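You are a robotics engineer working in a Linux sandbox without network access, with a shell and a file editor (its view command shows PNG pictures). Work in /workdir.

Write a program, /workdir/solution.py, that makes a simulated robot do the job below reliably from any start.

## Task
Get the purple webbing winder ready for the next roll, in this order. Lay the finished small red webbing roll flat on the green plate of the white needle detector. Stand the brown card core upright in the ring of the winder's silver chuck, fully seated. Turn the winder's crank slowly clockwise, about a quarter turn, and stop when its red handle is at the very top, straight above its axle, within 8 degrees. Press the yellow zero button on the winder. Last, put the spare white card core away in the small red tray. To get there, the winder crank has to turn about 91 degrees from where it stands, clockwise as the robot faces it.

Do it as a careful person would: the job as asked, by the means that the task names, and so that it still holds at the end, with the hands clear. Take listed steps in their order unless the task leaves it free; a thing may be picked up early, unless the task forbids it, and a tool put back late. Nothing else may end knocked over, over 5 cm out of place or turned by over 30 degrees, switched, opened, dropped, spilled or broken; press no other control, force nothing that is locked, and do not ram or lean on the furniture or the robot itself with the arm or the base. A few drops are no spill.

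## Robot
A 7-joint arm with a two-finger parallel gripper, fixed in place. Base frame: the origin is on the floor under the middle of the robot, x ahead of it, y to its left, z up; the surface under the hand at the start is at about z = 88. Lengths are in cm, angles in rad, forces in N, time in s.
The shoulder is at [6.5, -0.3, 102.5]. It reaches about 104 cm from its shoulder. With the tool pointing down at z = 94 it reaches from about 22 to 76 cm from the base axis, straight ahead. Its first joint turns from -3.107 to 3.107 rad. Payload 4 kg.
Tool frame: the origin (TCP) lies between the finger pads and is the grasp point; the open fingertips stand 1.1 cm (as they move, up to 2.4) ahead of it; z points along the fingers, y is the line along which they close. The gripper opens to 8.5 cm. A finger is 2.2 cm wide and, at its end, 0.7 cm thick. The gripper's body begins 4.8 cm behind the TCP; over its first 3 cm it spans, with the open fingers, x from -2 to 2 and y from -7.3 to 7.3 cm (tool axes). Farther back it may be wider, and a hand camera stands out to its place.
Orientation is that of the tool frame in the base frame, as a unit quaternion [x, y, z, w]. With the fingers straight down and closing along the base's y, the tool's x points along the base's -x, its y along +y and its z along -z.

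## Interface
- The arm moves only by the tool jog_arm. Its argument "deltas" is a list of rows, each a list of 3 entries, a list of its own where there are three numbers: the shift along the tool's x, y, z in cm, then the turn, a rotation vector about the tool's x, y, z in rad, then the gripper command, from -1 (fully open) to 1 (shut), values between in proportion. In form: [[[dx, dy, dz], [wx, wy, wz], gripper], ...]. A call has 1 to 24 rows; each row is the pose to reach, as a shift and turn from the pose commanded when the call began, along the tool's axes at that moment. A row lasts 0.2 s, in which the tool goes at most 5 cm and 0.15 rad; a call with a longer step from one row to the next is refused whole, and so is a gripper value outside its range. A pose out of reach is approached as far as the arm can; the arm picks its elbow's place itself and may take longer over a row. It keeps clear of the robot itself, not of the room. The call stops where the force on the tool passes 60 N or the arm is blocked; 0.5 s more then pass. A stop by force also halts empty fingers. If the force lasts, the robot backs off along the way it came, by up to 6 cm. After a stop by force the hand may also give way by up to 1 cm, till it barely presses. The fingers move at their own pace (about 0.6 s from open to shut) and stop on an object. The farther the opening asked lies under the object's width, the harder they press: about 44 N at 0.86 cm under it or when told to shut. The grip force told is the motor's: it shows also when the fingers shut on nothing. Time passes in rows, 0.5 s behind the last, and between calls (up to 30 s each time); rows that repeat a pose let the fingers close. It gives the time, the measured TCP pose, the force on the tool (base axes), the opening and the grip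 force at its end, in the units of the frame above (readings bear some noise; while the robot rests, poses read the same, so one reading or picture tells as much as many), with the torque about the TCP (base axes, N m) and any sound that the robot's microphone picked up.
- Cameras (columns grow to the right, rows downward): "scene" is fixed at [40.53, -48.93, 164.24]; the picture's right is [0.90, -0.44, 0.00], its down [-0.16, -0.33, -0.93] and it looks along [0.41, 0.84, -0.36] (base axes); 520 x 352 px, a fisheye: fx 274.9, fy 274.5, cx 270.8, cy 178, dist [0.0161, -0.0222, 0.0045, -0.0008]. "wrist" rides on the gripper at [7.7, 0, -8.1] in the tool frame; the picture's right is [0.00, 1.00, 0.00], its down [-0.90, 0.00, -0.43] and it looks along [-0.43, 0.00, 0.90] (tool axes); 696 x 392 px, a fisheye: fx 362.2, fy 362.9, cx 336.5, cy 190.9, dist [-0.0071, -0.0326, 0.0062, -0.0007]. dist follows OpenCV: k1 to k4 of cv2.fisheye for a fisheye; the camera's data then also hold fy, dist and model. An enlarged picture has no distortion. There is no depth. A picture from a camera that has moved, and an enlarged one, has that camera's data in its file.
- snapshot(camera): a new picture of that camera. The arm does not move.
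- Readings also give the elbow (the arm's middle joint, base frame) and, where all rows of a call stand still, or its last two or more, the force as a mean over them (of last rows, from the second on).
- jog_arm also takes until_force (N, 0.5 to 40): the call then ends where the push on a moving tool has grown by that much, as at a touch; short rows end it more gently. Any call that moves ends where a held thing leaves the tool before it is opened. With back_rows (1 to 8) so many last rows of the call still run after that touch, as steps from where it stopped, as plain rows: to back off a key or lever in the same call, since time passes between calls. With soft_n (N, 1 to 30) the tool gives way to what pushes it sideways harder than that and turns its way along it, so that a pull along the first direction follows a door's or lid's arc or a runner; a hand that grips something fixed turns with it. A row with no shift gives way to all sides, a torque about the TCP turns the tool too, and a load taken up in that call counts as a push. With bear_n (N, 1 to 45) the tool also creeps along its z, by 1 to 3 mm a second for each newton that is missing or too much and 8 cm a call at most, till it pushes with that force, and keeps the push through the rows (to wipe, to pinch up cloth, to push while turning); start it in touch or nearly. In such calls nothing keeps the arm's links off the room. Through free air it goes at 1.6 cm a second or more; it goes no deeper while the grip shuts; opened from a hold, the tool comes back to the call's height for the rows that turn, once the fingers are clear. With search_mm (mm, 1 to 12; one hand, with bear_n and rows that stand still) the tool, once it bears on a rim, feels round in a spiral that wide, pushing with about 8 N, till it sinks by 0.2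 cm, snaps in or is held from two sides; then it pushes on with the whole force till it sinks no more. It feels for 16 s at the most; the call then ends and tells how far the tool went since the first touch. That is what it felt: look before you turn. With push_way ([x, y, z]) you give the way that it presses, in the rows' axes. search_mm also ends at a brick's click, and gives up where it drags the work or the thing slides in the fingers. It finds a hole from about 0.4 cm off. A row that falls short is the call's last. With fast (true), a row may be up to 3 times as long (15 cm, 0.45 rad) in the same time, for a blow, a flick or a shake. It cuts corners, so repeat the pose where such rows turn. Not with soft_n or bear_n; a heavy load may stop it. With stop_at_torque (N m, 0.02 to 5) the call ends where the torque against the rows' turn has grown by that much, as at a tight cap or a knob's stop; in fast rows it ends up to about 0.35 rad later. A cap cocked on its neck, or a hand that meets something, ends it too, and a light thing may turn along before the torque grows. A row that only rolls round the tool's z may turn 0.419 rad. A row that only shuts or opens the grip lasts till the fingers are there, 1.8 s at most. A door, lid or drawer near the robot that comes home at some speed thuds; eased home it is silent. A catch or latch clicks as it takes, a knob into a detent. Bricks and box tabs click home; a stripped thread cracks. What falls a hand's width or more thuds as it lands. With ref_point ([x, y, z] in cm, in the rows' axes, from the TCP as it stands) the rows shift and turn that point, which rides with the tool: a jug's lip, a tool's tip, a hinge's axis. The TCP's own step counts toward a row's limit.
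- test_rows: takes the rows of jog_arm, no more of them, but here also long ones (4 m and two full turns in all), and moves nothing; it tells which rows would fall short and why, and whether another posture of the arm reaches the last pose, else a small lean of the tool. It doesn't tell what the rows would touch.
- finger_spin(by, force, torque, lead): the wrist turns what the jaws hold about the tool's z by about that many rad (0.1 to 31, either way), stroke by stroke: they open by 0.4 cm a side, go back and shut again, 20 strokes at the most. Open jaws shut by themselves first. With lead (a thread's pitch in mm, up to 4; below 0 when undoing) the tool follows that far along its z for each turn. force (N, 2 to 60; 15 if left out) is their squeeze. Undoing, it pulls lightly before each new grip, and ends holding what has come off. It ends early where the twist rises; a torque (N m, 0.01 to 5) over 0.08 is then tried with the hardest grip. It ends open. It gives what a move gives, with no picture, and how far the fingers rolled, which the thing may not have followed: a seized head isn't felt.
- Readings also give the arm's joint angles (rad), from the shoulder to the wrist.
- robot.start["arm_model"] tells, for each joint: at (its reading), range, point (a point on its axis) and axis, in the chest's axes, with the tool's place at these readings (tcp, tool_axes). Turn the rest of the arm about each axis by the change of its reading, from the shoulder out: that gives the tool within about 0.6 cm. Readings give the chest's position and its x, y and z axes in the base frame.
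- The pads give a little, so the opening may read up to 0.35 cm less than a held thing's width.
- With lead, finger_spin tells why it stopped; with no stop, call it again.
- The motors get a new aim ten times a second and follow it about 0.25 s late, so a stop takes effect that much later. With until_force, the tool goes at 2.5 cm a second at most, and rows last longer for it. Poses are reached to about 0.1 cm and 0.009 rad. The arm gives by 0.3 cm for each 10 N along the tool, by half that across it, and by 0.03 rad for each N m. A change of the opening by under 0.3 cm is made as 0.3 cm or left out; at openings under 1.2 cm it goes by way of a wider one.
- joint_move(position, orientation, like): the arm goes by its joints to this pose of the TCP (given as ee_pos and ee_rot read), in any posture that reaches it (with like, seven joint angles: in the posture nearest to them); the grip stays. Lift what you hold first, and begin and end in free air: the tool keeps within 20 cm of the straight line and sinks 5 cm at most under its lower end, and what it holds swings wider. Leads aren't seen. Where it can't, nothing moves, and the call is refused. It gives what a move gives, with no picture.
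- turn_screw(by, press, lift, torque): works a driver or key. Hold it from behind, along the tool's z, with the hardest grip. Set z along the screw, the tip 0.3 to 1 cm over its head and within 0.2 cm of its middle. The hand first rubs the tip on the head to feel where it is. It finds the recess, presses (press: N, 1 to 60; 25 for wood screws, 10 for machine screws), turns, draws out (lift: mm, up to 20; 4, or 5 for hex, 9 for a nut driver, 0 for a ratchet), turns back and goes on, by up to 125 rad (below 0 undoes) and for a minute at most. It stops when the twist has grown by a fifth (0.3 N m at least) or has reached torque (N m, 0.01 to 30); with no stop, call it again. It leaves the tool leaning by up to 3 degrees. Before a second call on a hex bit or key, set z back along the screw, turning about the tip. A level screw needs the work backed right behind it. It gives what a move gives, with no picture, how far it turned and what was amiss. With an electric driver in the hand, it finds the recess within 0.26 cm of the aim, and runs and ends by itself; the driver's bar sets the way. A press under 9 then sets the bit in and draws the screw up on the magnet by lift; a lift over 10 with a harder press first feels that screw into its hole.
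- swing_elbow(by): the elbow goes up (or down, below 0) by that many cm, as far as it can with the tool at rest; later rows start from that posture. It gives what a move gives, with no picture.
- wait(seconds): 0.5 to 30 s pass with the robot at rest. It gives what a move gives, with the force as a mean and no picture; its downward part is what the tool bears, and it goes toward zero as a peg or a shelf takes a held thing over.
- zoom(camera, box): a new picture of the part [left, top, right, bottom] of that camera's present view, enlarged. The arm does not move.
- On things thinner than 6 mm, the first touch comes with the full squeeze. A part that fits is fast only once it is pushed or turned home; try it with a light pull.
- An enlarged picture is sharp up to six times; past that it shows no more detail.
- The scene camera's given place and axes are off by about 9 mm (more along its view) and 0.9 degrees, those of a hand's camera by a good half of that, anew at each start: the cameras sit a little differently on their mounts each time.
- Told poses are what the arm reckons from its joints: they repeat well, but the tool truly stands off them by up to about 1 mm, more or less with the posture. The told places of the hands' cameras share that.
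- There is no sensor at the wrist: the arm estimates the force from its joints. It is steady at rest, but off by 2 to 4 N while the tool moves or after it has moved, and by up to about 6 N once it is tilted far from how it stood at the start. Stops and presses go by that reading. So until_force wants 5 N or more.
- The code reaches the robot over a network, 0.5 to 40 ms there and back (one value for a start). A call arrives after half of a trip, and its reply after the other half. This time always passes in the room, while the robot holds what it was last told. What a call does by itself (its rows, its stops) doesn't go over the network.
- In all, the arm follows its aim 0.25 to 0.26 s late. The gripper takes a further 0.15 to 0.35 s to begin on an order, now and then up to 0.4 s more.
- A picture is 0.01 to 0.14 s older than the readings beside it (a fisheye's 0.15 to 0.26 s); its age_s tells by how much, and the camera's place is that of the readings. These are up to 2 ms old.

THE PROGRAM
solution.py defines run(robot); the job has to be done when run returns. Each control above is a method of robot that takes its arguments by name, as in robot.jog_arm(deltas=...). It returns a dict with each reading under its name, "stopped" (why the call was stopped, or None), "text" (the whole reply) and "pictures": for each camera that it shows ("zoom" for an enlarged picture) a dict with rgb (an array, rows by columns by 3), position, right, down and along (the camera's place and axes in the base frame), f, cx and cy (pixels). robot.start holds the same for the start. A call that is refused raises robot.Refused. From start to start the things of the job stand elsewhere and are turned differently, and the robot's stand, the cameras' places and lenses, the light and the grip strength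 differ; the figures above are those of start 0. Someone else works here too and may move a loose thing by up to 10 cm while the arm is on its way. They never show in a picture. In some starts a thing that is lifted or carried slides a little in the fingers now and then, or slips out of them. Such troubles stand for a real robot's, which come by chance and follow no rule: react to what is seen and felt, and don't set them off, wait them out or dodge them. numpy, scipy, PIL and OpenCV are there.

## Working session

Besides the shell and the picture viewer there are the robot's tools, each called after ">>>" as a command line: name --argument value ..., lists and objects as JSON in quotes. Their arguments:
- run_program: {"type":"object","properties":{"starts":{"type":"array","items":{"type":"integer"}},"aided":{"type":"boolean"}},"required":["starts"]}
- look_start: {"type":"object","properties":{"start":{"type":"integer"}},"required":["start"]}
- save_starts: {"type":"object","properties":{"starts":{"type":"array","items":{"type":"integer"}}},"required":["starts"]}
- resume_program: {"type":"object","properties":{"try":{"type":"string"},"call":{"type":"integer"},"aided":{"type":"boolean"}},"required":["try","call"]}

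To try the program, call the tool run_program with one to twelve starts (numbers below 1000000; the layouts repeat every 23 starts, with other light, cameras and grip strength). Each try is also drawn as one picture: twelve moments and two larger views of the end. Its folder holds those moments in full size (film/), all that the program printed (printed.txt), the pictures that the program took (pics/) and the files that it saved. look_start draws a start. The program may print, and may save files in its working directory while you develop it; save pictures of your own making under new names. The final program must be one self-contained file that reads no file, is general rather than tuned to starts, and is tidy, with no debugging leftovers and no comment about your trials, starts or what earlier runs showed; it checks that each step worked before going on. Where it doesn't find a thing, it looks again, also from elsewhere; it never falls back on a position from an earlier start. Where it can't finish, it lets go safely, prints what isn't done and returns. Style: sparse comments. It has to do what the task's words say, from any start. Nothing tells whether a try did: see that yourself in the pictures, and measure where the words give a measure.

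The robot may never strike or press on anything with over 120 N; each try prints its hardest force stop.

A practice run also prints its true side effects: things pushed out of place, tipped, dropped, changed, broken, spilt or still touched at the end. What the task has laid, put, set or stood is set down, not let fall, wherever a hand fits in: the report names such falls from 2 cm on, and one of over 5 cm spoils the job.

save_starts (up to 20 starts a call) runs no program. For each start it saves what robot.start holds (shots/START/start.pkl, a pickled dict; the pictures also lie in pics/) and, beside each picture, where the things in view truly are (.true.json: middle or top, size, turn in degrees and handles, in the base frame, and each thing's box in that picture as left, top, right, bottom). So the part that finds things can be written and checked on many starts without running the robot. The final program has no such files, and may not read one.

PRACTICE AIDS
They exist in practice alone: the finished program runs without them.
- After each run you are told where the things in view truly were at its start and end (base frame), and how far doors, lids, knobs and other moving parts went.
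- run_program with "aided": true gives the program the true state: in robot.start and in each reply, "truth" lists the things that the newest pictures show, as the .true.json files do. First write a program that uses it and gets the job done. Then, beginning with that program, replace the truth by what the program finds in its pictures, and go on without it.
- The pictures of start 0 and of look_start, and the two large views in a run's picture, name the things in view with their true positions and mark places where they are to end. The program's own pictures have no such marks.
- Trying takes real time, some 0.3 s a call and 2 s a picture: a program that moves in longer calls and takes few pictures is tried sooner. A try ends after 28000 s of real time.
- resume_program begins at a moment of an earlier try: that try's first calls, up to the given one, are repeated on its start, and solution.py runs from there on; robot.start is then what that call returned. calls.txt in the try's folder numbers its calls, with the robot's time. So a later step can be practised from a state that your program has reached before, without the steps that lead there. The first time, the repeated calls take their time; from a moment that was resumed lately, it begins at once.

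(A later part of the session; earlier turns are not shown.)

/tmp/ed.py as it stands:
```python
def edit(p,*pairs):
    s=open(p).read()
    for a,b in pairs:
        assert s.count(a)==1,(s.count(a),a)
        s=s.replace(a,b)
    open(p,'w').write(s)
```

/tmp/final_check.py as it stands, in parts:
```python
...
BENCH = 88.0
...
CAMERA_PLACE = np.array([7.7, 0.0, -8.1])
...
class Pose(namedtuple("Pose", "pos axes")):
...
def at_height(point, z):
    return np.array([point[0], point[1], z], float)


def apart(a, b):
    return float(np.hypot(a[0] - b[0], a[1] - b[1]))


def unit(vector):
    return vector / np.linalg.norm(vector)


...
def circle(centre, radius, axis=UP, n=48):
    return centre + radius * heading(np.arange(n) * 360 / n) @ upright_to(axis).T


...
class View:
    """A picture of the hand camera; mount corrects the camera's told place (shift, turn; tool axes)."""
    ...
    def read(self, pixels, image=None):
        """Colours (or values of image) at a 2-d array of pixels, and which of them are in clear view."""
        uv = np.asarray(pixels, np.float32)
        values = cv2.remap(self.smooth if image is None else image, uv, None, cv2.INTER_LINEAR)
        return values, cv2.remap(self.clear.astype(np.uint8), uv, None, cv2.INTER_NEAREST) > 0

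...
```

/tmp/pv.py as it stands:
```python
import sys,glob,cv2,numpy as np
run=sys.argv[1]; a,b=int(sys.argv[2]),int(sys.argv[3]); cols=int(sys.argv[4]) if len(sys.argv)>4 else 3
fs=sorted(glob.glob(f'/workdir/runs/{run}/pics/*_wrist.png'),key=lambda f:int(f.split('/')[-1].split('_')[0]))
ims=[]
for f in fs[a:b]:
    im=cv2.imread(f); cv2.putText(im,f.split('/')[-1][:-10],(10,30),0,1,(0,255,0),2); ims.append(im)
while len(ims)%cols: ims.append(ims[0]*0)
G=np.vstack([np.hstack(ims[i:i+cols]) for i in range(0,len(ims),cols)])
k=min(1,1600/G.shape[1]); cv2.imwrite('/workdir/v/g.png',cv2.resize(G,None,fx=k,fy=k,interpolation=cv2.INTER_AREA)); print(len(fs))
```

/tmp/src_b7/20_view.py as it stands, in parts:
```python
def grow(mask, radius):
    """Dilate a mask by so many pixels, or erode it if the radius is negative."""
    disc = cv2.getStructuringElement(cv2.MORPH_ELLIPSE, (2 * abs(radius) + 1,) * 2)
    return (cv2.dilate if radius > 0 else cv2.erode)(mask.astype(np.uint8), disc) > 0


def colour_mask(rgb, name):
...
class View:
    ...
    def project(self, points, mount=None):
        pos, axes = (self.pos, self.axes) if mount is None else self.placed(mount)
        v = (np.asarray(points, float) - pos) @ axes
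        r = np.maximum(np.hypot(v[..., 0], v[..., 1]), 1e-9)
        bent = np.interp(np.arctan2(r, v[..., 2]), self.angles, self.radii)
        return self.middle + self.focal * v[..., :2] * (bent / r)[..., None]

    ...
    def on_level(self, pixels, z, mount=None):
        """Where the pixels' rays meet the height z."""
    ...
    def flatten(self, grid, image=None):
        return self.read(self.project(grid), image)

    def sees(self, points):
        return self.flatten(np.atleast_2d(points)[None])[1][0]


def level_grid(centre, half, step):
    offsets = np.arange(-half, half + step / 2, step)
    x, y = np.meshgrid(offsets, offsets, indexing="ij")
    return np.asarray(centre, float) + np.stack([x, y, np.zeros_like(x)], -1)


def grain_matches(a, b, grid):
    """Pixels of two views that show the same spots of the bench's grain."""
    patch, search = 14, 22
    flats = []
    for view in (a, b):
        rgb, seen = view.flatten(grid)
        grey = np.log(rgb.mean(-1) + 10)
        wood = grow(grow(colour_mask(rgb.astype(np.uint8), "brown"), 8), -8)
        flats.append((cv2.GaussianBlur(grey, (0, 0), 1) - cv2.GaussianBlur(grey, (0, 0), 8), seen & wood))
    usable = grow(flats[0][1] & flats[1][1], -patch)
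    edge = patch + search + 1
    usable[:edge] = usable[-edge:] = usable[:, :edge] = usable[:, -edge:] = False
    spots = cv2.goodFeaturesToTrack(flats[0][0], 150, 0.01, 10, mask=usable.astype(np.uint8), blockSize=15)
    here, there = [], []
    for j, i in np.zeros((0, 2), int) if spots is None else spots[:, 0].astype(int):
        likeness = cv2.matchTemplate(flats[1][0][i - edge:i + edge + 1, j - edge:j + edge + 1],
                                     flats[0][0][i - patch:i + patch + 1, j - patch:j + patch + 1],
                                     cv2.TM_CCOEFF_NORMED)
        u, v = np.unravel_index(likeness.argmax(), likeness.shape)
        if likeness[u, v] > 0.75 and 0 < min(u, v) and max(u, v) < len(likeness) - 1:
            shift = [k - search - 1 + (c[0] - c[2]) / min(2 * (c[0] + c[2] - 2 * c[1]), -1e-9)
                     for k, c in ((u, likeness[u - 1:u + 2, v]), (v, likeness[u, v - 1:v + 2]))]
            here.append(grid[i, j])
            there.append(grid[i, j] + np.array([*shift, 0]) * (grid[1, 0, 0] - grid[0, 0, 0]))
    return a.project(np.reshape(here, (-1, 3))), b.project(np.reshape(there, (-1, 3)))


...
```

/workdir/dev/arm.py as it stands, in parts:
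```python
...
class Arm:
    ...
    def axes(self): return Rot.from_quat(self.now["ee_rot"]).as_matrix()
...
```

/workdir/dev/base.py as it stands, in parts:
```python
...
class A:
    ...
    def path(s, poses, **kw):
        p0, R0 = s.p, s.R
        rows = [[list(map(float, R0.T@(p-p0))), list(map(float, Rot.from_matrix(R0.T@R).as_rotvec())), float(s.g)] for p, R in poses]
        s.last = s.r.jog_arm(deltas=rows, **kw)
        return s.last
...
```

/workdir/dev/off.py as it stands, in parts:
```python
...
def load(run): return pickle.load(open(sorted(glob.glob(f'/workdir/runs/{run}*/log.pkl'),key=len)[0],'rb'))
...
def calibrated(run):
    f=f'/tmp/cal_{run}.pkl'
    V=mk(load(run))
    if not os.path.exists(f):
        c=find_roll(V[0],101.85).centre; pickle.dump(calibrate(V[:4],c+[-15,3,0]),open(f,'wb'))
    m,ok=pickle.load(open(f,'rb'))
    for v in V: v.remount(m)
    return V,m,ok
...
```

View /workdir/v/g.png

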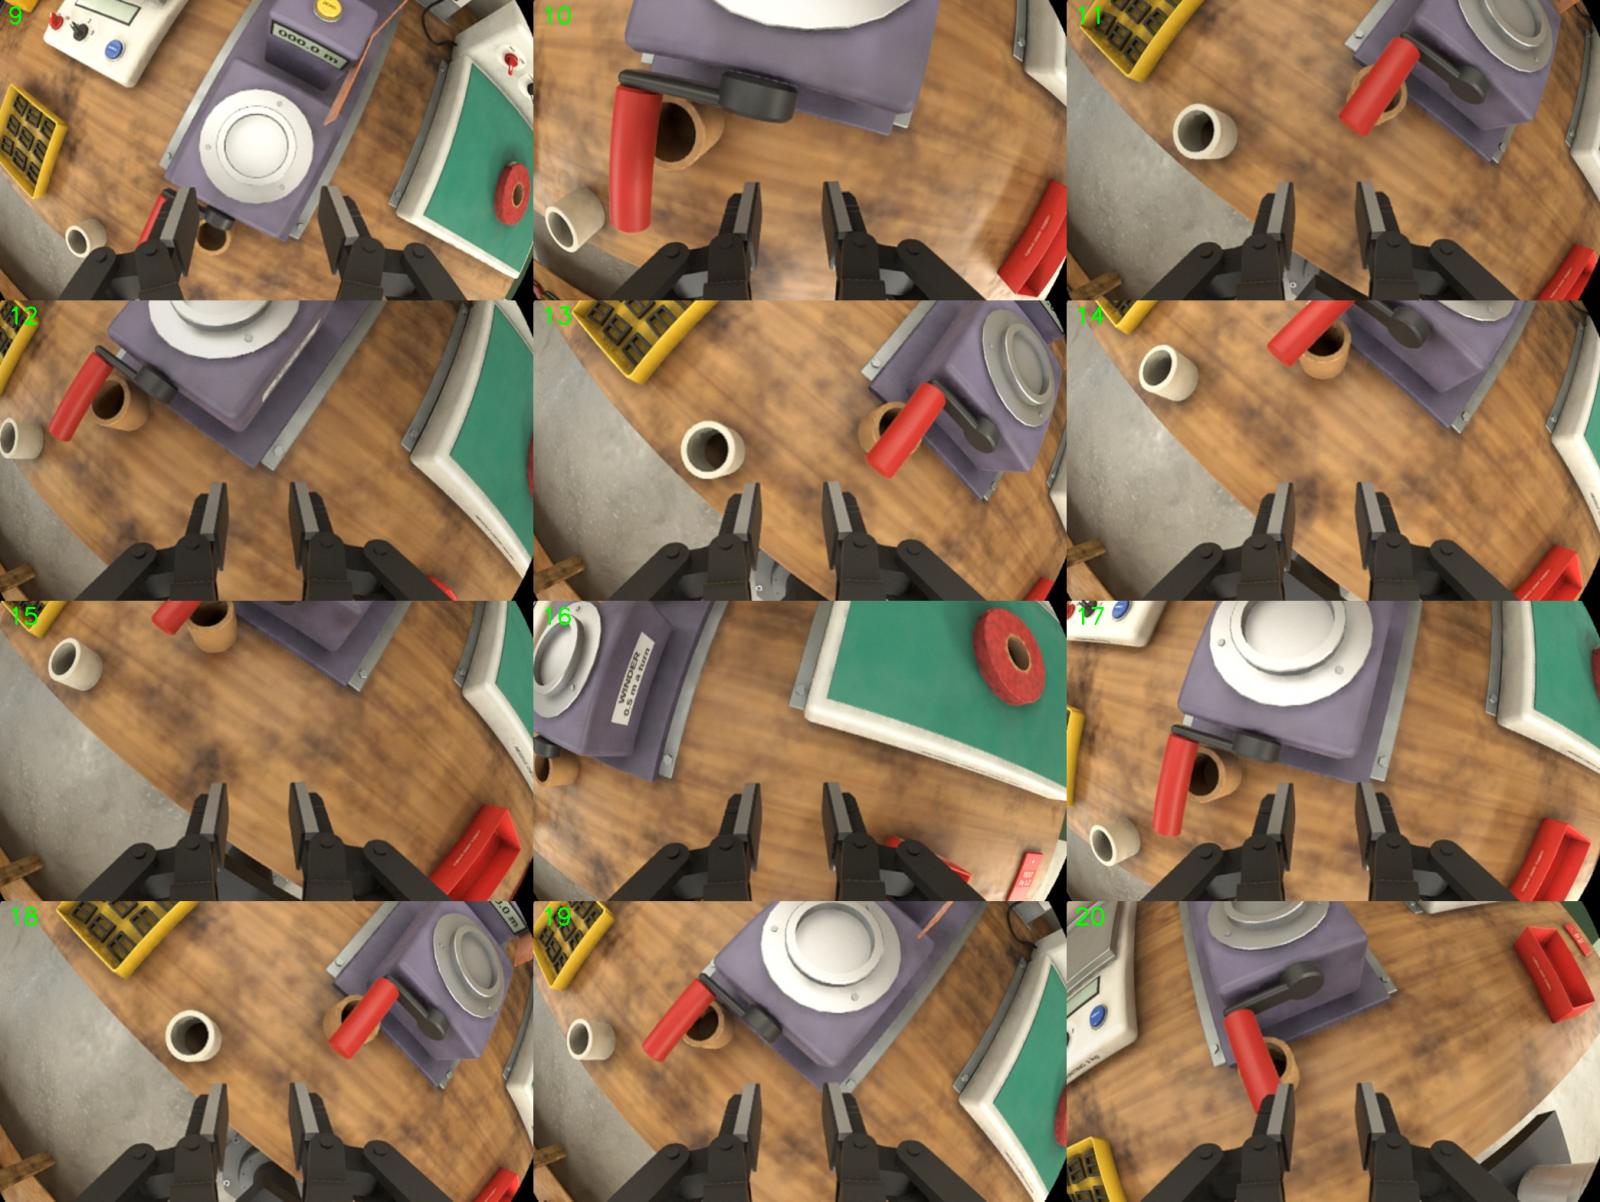

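```bash
cd /workdir; cat > dev/picviews.py <<'E'
import json
def picviews(run,mount=np.zeros(6),opening=3.0):
    out=[]
    for f in sorted(glob.glob(f'/workdir/runs/{run}/pics/*_wrist.json'),key=lambda f:int(f.split('/')[-1].split('_')[0]))[1:]:
        p=json.load(open(f)); p['rgb']=cv2.imread(f[:-4]+'png')[:,:,::-1].copy()
        r,d,a=(np.array(p[k]) for k in('right','down','along'))
        A=np.array([-0.43*a-0.903*d,r,0.903*a-0.43*d]).T
        v=View(p,Pose(np.array(p['position'])-A@CAMERA_PLACE,A),opening,mount); v.tag=f.split('/')[-1][:-11]; out.append(v)
    return out
E
cat > /tmp/a.py <<'E'
exec(open('/workdir/dev/off.py').read()); exec(open('/workdir/dev/picviews.py').read())
V,m,ok=calibrated('035_start60418')
P=picviews('032_start60418',m)
for i,v in enumerate(P[:130]):
    if v.tool.pos[2]<112 and i>8: print(i,v.tag,v.tool.pos,v.tool.axes[:,2],v.tool.pos+6.7*v.tool.axes[:,2])
E
python /tmp/a.py; python /tmp/pv.py 032_start60418 59 68 3
```

```text
10 054 [42.1  24.22 99.76] [ 0.2   0.05 -0.98] [43.42 24.57 93.2 ]
11 058 [ 32.47  36.44 106.  ] [ 0.36  0.3  -0.88] [ 34.86  38.48 100.08]
12 062 [ 45.57  21.63 105.91] [ 0.35  0.31 -0.88] [ 47.95  23.73 100.  ]
13 066 [ 32.5   23.19 105.94] [ 0.35  0.31 -0.89] [34.82 25.24 99.99]
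14 070 [ 34.78  35.49 105.13] [ 0.68 -0.22 -0.7 ] [ 39.3   34.   100.42]
15 075 [ 69.48  29.39 109.25] [ 0.39  0.26 -0.88] [ 72.12  31.12 103.33]
16 079 [ 58.82  46.03 106.28] [ 0.4   0.26 -0.88] [ 61.48  47.74 100.38]
17 084 [ 44.81  24.02 105.07] [-0.14  0.69 -0.71] [ 43.88  28.65 100.31]
19 094 [ 56.28  -1.79 106.26] [ 0.46  0.07 -0.88] [ 59.37  -1.29 100.33]
20 097 [ 46.28   6.62 106.18] [ 0.46  0.08 -0.88] [ 49.39   7.13 100.26]
21 101 [ 56.28  -1.75 107.12] [ 0.46  0.08 -0.88] [ 59.39  -1.25 101.21]
22 104 [ 46.16   6.65 107.06] [ 0.46  0.08 -0.88] [ 49.26   7.16 101.14]
24 111 [ 41.45  43.51 105.91] [ 0.36  0.31 -0.88] [ 43.84  45.57 100.01]
25 114 [ 54.4   28.54 105.96] [ 0.36  0.3  -0.88] [ 56.79  30.58 100.04]
26 117 [ 42.16  44.91 103.94] [ 0.35  0.31 -0.88] [44.51 46.99 98.01]
27 121 [ 55.25  29.97 106.95] [ 0.35  0.31 -0.88] [ 57.59  32.05 101.02]
29 128 [ 32.15  36.96 105.  ] [ 0.35  0.32 -0.88] [34.47 39.08 99.08]
33 141 [ 32.36  36.27 105.98] [ 0.35  0.31 -0.88] [ 34.69  38.36 100.05]
34 145 [ 47.71   1.93 106.98] [ 0.45  0.13 -0.88] [ 50.76   2.82 101.08]
35 148 [ 36.72   8.95 107.04] [ 0.45  0.13 -0.88] [ 39.72   9.85 101.11]
36 151 [ 45.49  21.45 105.82] [ 0.36  0.31 -0.88] [47.87 23.51 99.91]
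37 155 [ 32.53  23.25 105.89] [ 0.35  0.31 -0.88] [34.91 25.31 99.97]
38 158 [ 34.79  35.35 104.92] [ 0.67 -0.22 -0.71] [ 39.27  33.86 100.17]
39 163 [ 69.05  30.22 109.65] [ 0.39  0.26 -0.88] [ 71.69  31.98 103.75]
40 167 [ 58.07  46.91 106.66] [ 0.38  0.26 -0.89] [ 60.64  48.67 100.72]
41 172 [ 44.87  23.97 104.98] [-0.14  0.69 -0.71] [ 43.95  28.63 100.25]
43 181 [ 56.35  -1.92 106.28] [ 0.46  0.08 -0.88] [ 59.46  -1.39 100.36]
44 184 [ 46.42   6.52 106.18] [ 0.46  0.08 -0.88] [ 49.52   7.04 100.27]
46 191 [ 41.08  43.53 105.69] [ 0.35  0.31 -0.88] [43.43 45.59 99.76]
47 194 [ 54.24  28.46 105.67] [ 0.36  0.31 -0.88] [56.64 30.52 99.76]
48 197 [ 57.12  -2.98 105.55] [ 0.46  0.06 -0.88] [60.23 -2.55 99.63]
49 200 [ 47.24   5.6  105.52] [ 0.46  0.06 -0.88] [50.35  6.03 99.6 ]
51 207 [ 32.18  37.03 104.84] [ 0.35  0.31 -0.88] [34.51 39.12 98.91]
55 220 [ 32.32  36.31 105.9 ] [ 0.35  0.31 -0.88] [34.68 38.39 99.99]
56 223 [ 45.58  21.44 105.91] [ 0.35  0.31 -0.88] [47.95 23.51 99.99]
57 226 [ 32.2   36.5  104.97] [ 0.35  0.32 -0.88] [34.55 38.64 99.07]
58 230 [ 32.4   23.42 104.93] [ 0.35  0.31 -0.89] [34.71 25.49 98.99]
59 233 [ 32.46  23.21 105.89] [ 0.36  0.31 -0.88] [34.85 25.27 99.97]
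60 236 [ 34.82  35.47 104.98] [ 0.67 -0.22 -0.71] [ 39.3   33.98 100.22]
62 245 [ 58.99  46.64 105.99] [ 0.39  0.25 -0.88] [ 61.62  48.33 100.06]
63 249 [ 44.86  24.02 104.82] [-0.14  0.7  -0.7 ] [ 43.95  28.69 100.11]
65 258 [ 56.31  -1.85 106.03] [ 0.46  0.08 -0.89] [ 59.38  -1.33 100.09]
66 261 [ 46.2    6.56 106.02] [ 0.47  0.07 -0.88] [ 49.33   7.05 100.12]
67 264 [ 56.27  -1.71 107.18] [ 0.46  0.08 -0.88] [ 59.38  -1.18 101.26]
68 268 [ 46.12   6.7  107.04] [ 0.46  0.08 -0.88] [ 49.22   7.23 101.13]
72 288 [ 54.67  16.58 105.24] [ 0.46  0.06 -0.89] [57.76 17.   99.3 ]
73 291 [ 57.19  -3.12 105.19] [ 0.47  0.06 -0.88] [60.31 -2.71 99.27]
74 294 [ 55.07  16.03 105.83] [ 0.47  0.06 -0.88] [58.19 16.43 99.91]
75 298 [ 47.71   5.05 105.76] [ 0.47  0.06 -0.88] [50.83  5.45 99.84]
76 301 [ 47.41   5.61 105.26] [ 0.47  0.06 -0.88] [50.53  5.99 99.34]
77 304 [ 53.51  16.61 107.66] [ 0.47  0.07 -0.88] [ 56.63  17.07 101.74]
78 307 [ 56.42  -3.   107.66] [ 0.47  0.06 -0.88] [ 59.54  -2.59 101.75]
79 310 [ 55.42  15.27 107.15] [ 0.44 -0.56 -0.71] [ 58.36  11.55 102.41]
80 314 [ 57.14  -3.39 104.61] [ 0.47  0.06 -0.88] [60.25 -2.97 98.7 ]
81 317 [ 47.52   5.44 104.61] [ 0.46  0.06 -0.88] [50.64  5.82 98.68]
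82 320 [ 51.     1.54 105.48] [ 0.45  0.11 -0.88] [54.04  2.31 99.56]
83 323 [ 40.15   8.89 105.48] [ 0.45  0.12 -0.88] [43.2   9.71 99.56]
84 326 [ 58.1   -0.63 104.23] [ 0.27  0.65 -0.71] [59.89  3.76 99.49]
85 330 [ 54.95  15.68 108.06] [ 0.47  0.05 -0.88] [ 58.09  16.02 102.14]
86 333 [ 47.46   4.79 108.07] [ 0.46  0.05 -0.88] [ 50.58   5.15 102.14]
88 340 [ 56.84  -2.48 106.02] [ 0.46  0.06 -0.88] [ 59.95  -2.05 100.1 ]
89 343 [ 46.92   6.1  106.1 ] [ 0.46  0.07 -0.88] [ 50.03   6.6  100.18]
93 363 [ 54.62  16.52 105.32] [ 0.46  0.06 -0.89] [57.7  16.96 99.38]
94 367 [ 57.23  -3.07 105.23] [ 0.47  0.06 -0.88] [60.36 -2.66 99.33]
95 370 [ 55.14  16.14 105.13] [ 0.47  0.06 -0.88] [58.27 16.53 99.21]
96 373 [ 47.76   5.19 105.14] [ 0.46  0.06 -0.88] [50.86  5.61 99.21]
97 376 [ 47.45   5.61 105.28] [ 0.47  0.06 -0.88] [50.59  6.   99.38]
98 379 [ 56.7   -3.03 106.55] [ 0.47  0.06 -0.88] [ 59.82  -2.62 100.64]
99 382 [ 54.04  16.55 106.71] [ 0.47  0.07 -0.88] [ 57.16  17.02 100.79]
100 385 [ 32.72  35.35 105.96] [ 0.36  0.3  -0.88] [ 35.13  37.35 100.03]
101 388 [ 32.42  22.23 106.  ] [ 0.36  0.3  -0.88] [ 34.83  24.25 100.09]
102 392 [ 55.58  15.32 107.1 ] [ 0.44 -0.56 -0.71] [ 58.5   11.58 102.37]
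103 395 [ 57.14  -3.25 105.21] [ 0.46  0.06 -0.88] [60.25 -2.83 99.28]
104 398 [ 47.35   5.41 105.16] [ 0.46  0.06 -0.88] [50.46  5.8  99.23]
105 401 [ 51.03   1.63 105.01] [ 0.45  0.11 -0.89] [54.05  2.38 99.07]
106 404 [ 40.15   8.95 104.95] [ 0.46  0.12 -0.88] [43.23  9.75 99.06]
107 407 [ 58.14  -0.59 104.19] [ 0.27  0.65 -0.71] [59.93  3.79 99.45]
108 410 [ 55.04  16.16 105.17] [ 0.47  0.06 -0.88] [58.17 16.56 99.25]
109 414 [ 47.82   5.3  105.11] [ 0.47  0.06 -0.88] [50.94  5.7  99.19]
111 421 [ 57.13  -2.74 105.6 ] [ 0.47  0.07 -0.88] [60.26 -2.28 99.7 ]
112 424 [ 47.22   5.83 105.68] [ 0.47  0.07 -0.88] [50.35  6.29 99.78]
116 444 [ 54.48  16.54 105.38] [ 0.47  0.07 -0.88] [57.63 17.   99.48]
117 447 [ 60.28  43.82 108.63] [ 0.4   0.24 -0.88] [ 62.97  45.4  102.7 ]
118 450 [ 70.4   26.93 108.61] [ 0.4   0.25 -0.88] [ 73.08  28.57 102.69]
119 453 [ 57.3   -2.96 105.2 ] [ 0.47  0.07 -0.88] [60.44 -2.52 99.29]
120 456 [ 47.45   5.56 105.32] [ 0.46  0.06 -0.88] [50.56  5.98 99.39]
121 460 [ 57.04  -3.03 105.74] [ 0.47  0.07 -0.88] [60.18 -2.59 99.83]
122 463 [ 54.49  16.55 105.78] [ 0.46  0.06 -0.88] [57.59 16.96 99.85]
123 466 [ 55.44  15.34 107.18] [ 0.43 -0.56 -0.71] [ 58.35  11.58 102.45]
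124 469 [ 57.22  -3.4  104.66] [ 0.47  0.06 -0.88] [60.36 -3.01 98.76]
125 472 [ 47.38   5.35 104.67] [ 0.47  0.06 -0.88] [50.51  5.77 98.75]
128 482 [ 58.05  -0.71 104.48] [ 0.27  0.65 -0.71] [59.85  3.67 99.73]
129 485 [ 54.91  16.14 105.68] [ 0.47  0.05 -0.88] [58.03 16.5  99.76]
386
```

View /workdir/v/g.png

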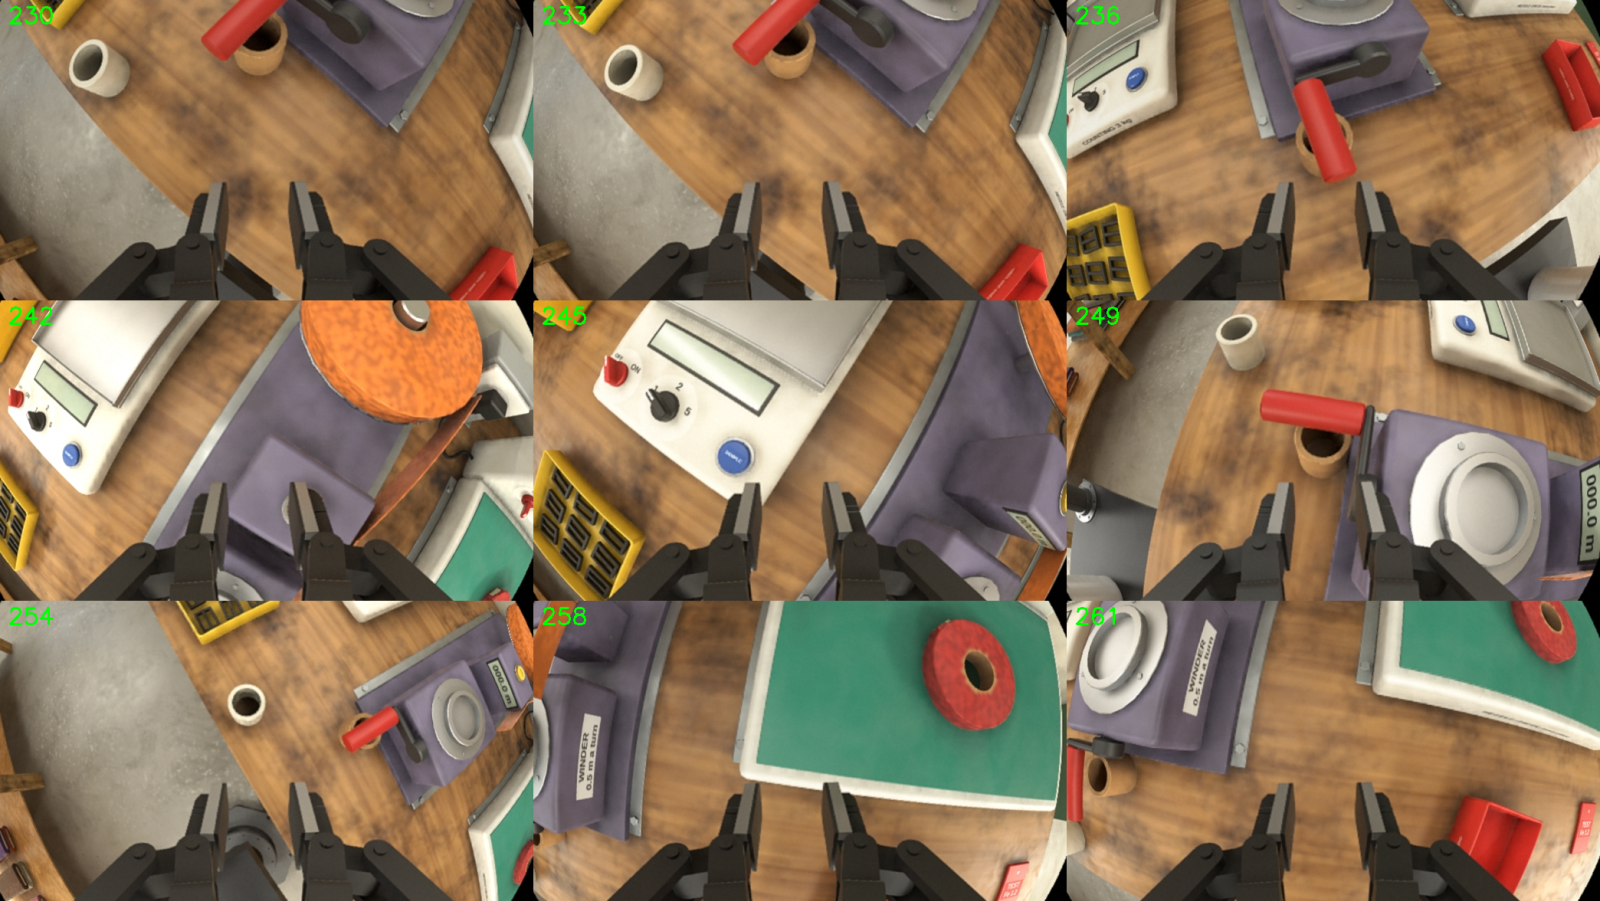

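```bash
cd /workdir; cat dev/t_fall.py | head -70; cat dev/main4.py; for d in runs/*/; do if [ -f $d/log.pkl ] && grep -qs "MODES" $d/solution.py; then echo -n "$d "; fi; done; echo; ls runs/*/log.pkl | wc -l; df -h /workdir | tail -1
```

```text
exec(open('/workdir/dev/off.py').read())
import time
from multiprocessing import Pool
def one(run):
    out=[]
    V,m,ok=calibrated(run)
    ch=np.array(tr(V,'webbing winder zero button')[0]['centre'])-[15,0,0]; ch[2]=88
    W=Winder(ch,ch+[15,0,16.9]); room=Room(ch); room.put('winder',W.solids()); room.put('det',detector_solids(*[p for p in map(find_plate,V[:6]) if p][-1]))
    [room.note(v) for v in V]
    wood=np.median(np.concatenate([tint(view.smooth[colour_mask(view.rgb, "brown") & view.clear]) for view in V[:4]]),0)
    for name in TAGS:
      sight=[]
      tube=TUBES[name]
      for i,v in enumerate(V):
        if v.tag!=name: continue
        t0=time.process_time()
        ok=lambda lie: 0.3<room.distance(lie.centre)<tube.outer+1.5 and (name==RED or core_kind(v,lie,wood)==name)
        G=[g for g in (roll_guesses(v) if name==RED else core_guesses(v)) if ok(g)]
        fits=[measure_tube([v],tube,g) for g in G]
        fits=[f for f in fits if f.good(0.5,0.72) and ok(f.x)]
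        dt=time.process_time()-t0
        T=[t for t in v.truth if t['name']==('small webbing roll' if v.tag==RED else 'card core')]
        def d(f):
            t=min(T,key=lambda t:np.linalg.norm(f.x.centre-t['centre']))
            return 'e%.1f s%.0f/%d %.2f/%.2f'%(np.linalg.norm(f.x.centre-t['centre']),slant(f.x.axis),t['tilt'],f.met/f.seen,f.seen)
        keep=[]
        for f in sorted(fits,key=lambda f:-f.met):
            if not any(np.linalg.norm(f.x.centre-k.x.centre)<1 and abs(f.x.axis@k.x.axis)>0.9 for k in keep): keep.append(f)
        pairs=[]
        for f in keep[:4]:
            for w,g in sight:
                if np.linalg.norm(f.x.centre-g.x.centre)<3: pairs.append(measure_tube([w,v],tube,Lie((f.x.centre+g.x.centre)/2,f.x.axis)))
        sight+=[(v,f) for f in keep[:4]]
        out.append(f'{run[9:]} {i} {name[0]} {dt:.1f}s g{len(G)} '+' | '.join(map(d,keep[:3]))+'  PAIR '+' | '.join(map(d,sorted(pairs,key=lambda f:-f.met)[:2])))
    return out
TAGS=[{'r':RED,'b':BROWN,'w':WHITE}[c] for c in sys.argv[1]]
with Pool(2) as p:
    for o in p.map(one,sys.argv[2:]): print('\n'.join(o))
_bring=Carrier.bring
_todo={}
def dev_slip(job,rows,k):
    arm=job.arm
    if k>20: arm.follow(rows[:k-12]); rows=rows[k-12:]; k=12
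    rows=rows[:k+3]; pos,axes=arm.pose
    g=lambda o: float(np.clip(1-2*o/8.5,-1,1))
    arm.now=arm.robot.jog_arm(deltas=[[(axes.T@(p-pos)).tolist(),Rot.from_matrix(axes.T@r).as_rotvec().tolist(),g(arm.opening) if i<k-1 else g(job.hold.grip.opening)] for i,(p,r) in enumerate(rows)])
    arm.grip(job.hold.grip.opening); arm.grip(0)
    job.check_hold()
def bring(job,spots):
    name,held,grip=job.hold; arm=job.arm; mode=_todo.pop(name,None)
    if mode=='slip':
        goal=job.placings(name,held,grip.opening,spots)[0].shifted(job.OVERHEAD[name]*UP)
        rows=job.route(goal,job.balls()); k=int(len(rows)*_rng.uniform(*FRAC[name])); print(' inject slip',name,k,len(rows))
        dev_slip(job,[arm.pose]+rows+rows[-1:]*3,max(k,2))
    if mode=='side':
        for _ in range(900):
            p=job.winder.point([_rng.uniform(-24,5),_rng.uniform(-26,26),_rng.uniform(8,12)]); ax=hand(arm.bearing(p)+_rng.uniform(-110,110),42)
            goal=Pose(p-ax@held.centre,ax)
            if arm.posture(goal,1) and 0.8<job.room.clearance(job.balls(),[goal]) and 4<job.room.distance(at_height(p,89),['bench'])<10 and job.route(goal,job.balls()): break
        print(' inject side',name,p); job.travel(goal); arm.grip(grip.opening+.6); arm.move(backed(arm.pose,5),1.5); arm.grip(0); job.check_hold()
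    if mode=='ring':
        goal=job.placings(name,held,grip.opening,spots)[0].shifted(_rng.uniform(2,3.5)*UP+_rng.uniform(1,2.6)*heading(_rng.uniform(0,360)))
        print(' inject ring'); job.travel(goal); arm.grip(grip.opening); arm.move(backed(arm.pose,4),1.5); arm.grip(0); job.check_hold()
    return _bring(job,spots)
Carrier.bring=bring
_pg=Carrier.plan_grip
def plan_grip(job,name,spots):
    g,rows=_pg(name=name,spots=spots,self=job)
    if slant(job.lies[name].axis)>3: print(' grip',name[0],'w%.1f'%g.width,job.arm.polar(g.pose)[3:],'spots',len(spots))
    return g,rows
Carrier.plan_grip=plan_grip
_fc=find_chuck
_lo=Carrier.lower
def lower(job,pose):
    if job.hold.name==BROWN and _todo.get('chuck') and apart(pose.pos,job.winder.seat)<6:
        o=_todo.pop('chuck'); pose=pose.shifted(o*heading(_rng.uniform(0,360))); print(' inject chuck offset',o)
    a=_lo(job,pose); print(' lower %.2f'%a); return a
Carrier.lower=lower
FRAC={RED:(.05,.75),BROWN:(.3,1),WHITE:(.1,1)}
_run3=run
def run(robot):
    global _rng
    _rng=np.random.default_rng(int(robot.start['pictures']['wrist']['rgb'].sum())+SEED)
    for name,modes in MODES.items(): _todo[name]=_rng.choice(modes)
    _run3(robot)
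runs/016_start47/ runs/016_start48/ runs/016_start49/ runs/016_start50/ runs/017_start51/ runs/017_start52/ runs/017_start53/ runs/017_start55/ runs/018_start56/ runs/018_start57/ runs/018_start58/ runs/018_start59/ 
89
/dev/vda        252G  5.9G   76G   8% /
```

```bash
cd /workdir; cp -r src /tmp/src_b8; cat > /tmp/e1.py <<'E'
exec(open('/tmp/ed.py').read())
edit('/workdir/src/20_view.py',
('''def grain_matches(a, b, grid):''','''def grain(rgb):
    grey = np.log(rgb.mean(-1) + 10)
    return cv2.GaussianBlur(grey, (0, 0), 1) - cv2.GaussianBlur(grey, (0, 0), 8)


def bareness(a, b, point):
    """How well two views agree on the bench's grain behind the point: near 1 where nothing is in the way."""
    likenesses = []
    for view in (a, b):
        grid = level_grid(view.on_level(view.project(point), BENCH), 2.3, 0.1)
        first, second = (grain(each.flatten(grid)[0]) for each in (a, b))
        likenesses.append(cv2.matchTemplate(first, second[4:-4, 4:-4], cv2.TM_CCOEFF_NORMED).max())
    return max(likenesses)


def grain_matches(a, b, grid):'''),
('''        grey = np.log(rgb.mean(-1) + 10)
        wood = grow(''','''        wood = grow('''),
('''flats.append((cv2.GaussianBlur(grey, (0, 0), 1) - cv2.GaussianBlur(grey, (0, 0), 8), seen & wood))''','''flats.append((grain(rgb), seen & wood))'''))
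E
python /tmp/e1.py
cat > dev/t_bare.py <<'E'
exec(open('/workdir/dev/off.py').read())
from multiprocessing import Pool
def one(run):
    V,m,ok=calibrated(run); rng=np.random.default_rng(0); T=[];F=[]
    for a,b in zip(V[4:],V[5:]):
        for t in a.truth:
            if t['name'] not in('card core','small webbing roll') or not any(u['centre']==t['centre'] for u in b.truth if 'centre' in u): continue
            c=np.array(t['centre'])
            if not all(v.sees(circle(c,2.6,n=12)).mean()>.7 and np.linalg.norm(v.pos-c)<50 for v in (a,b)): continue
            par=np.degrees(np.arccos(min(1,unit(c-a.pos)@unit(c-b.pos))))
            if par>14: T.append((bareness(a,b,c),run,V.index(a),t['name'],t['tilt'],c,par))
        if np.linalg.norm(a.pos-b.pos)<8: continue
        for _ in range(30):
            c=at_height(a.pos+rng.uniform(-22,22,3),90.6)
            ok=True
            for v in (a,b):
                for w in (a,b):
                    rgb,seen=w.flatten(circle(v.on_level(v.project(c),88),2.5,n=16)[None]); ok&=seen.mean()>.8 and colour_mask(rgb.astype(np.uint8),'brown').mean()>.8
            if ok and c[0]>32 and all(apart(c,t['centre'])>10 for t in a.truth+b.truth if t['name']=='card core'): F.append((bareness(a,b,c),run,V.index(a),c))
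    return T,F
runs=[os.path.basename(os.path.dirname(f)) for f in sorted(glob.glob('/workdir/runs/01[6-8]*/log.pkl')+glob.glob('/workdir/runs/028*/log.pkl')+glob.glob('/workdir/runs/035*/log.pkl'))]
with Pool(2) as p: R=p.map(one,runs)
T=sorted([t for r in R for t in r[0]],key=lambda t:-t[0]); F=sorted([t for r in R for t in r[1]],key=lambda t:t[0])
print(len(T),np.percentile([t[0] for t in T],[5,25,50,75,95,99,100]))
print(len(F),np.percentile([t[0] for t in F],[0,1,5,10,25,50,75]))
for t in T[:14]: print(t)
print('lying',np.round([t[0] for t in T if 60<t[4]<120],2))
E
OMP_NUM_THREADS=1 python dev/t_bare.py
```

```text
691 [0.03 0.14 0.24 0.38 0.54 0.66 0.8 ]
1670 [0.01 0.41 0.76 0.86 0.93 0.96 0.98]
(np.float32(0.7961901), '016_start49', 19, 'card core', 0, array([ 49.6,  24.6, 103.3]), np.float64(55.31144546808386))
(np.float32(0.72047573), '028_start1088', 25, 'card core', 0, array([ 50.8,  26.8, 102.1]), np.float64(41.52793246279028))
(np.float32(0.7098758), '016_start47', 17, 'card core', 20, array([ 60.8,  21.6, 102.9]), np.float64(54.21946905756418))
(np.float32(0.68417007), '018_start56', 50, 'card core', 180, array([ 50.6,  26.7, 102.1]), np.float64(42.57368905000045))
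(np.float32(0.68329656), '018_start56', 39, 'card core', 180, array([ 50.6,  26.7, 102.1]), np.float64(43.39567163898295))
(np.float32(0.67459494), '028_start1087', 26, 'card core', 0, array([ 60.6,  27.1, 102.1]), np.float64(41.628369458008095))
(np.float32(0.66240716), '018_start56', 14, 'card core', 90, array([26.7, 54.7, 90.6]), np.float64(14.808884544591375))
(np.float32(0.66204804), '016_start49', 12, 'small webbing roll', 0, array([ 64.9, -18.1,  95.5]), np.float64(42.7078560200997))
(np.float32(0.65645486), '028_start1087', 13, 'card core', 0, array([ 61. ,  27.2, 102.1]), np.float64(41.43655872901934))
(np.float32(0.64806867), '018_start57', 49, 'card core', 90, array([29.7, 50. , 90.6]), np.float64(22.565152606548423))
(np.float32(0.6478769), '016_start48', 12, 'small webbing roll', 0, array([ 69.7, -13.2,  95.5]), np.float64(44.37427597024211))
(np.float32(0.6401225), '017_start53', 25, 'card core', 0, array([ 50.5,  27.1, 102.1]), np.float64(43.64097255181639))
(np.float32(0.63992995), '018_start56', 45, 'small webbing roll', 0, array([ 64.6, -18. ,  95.5]), np.float64(43.35262906689753))
(np.float32(0.6315304), '018_start59', 48, 'card core', 0, array([ 50.7,  26.7, 102.1]), np.float64(42.091217520922875))
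lying [0.66 0.65 0.52 0.52 0.51 0.49 0.47 0.47 0.47 0.45 0.43 0.4  0.36 0.36 0.36 0.35 0.35 0.32 0.29 0.28 0.27 0.24 0.24 0.24 0.23 0.23 0.23 0.21 0.17 0.17 0.17 0.16 0.15
 0.14 0.12 0.12 0.11 0.11 0.11 0.1  0.01]
```

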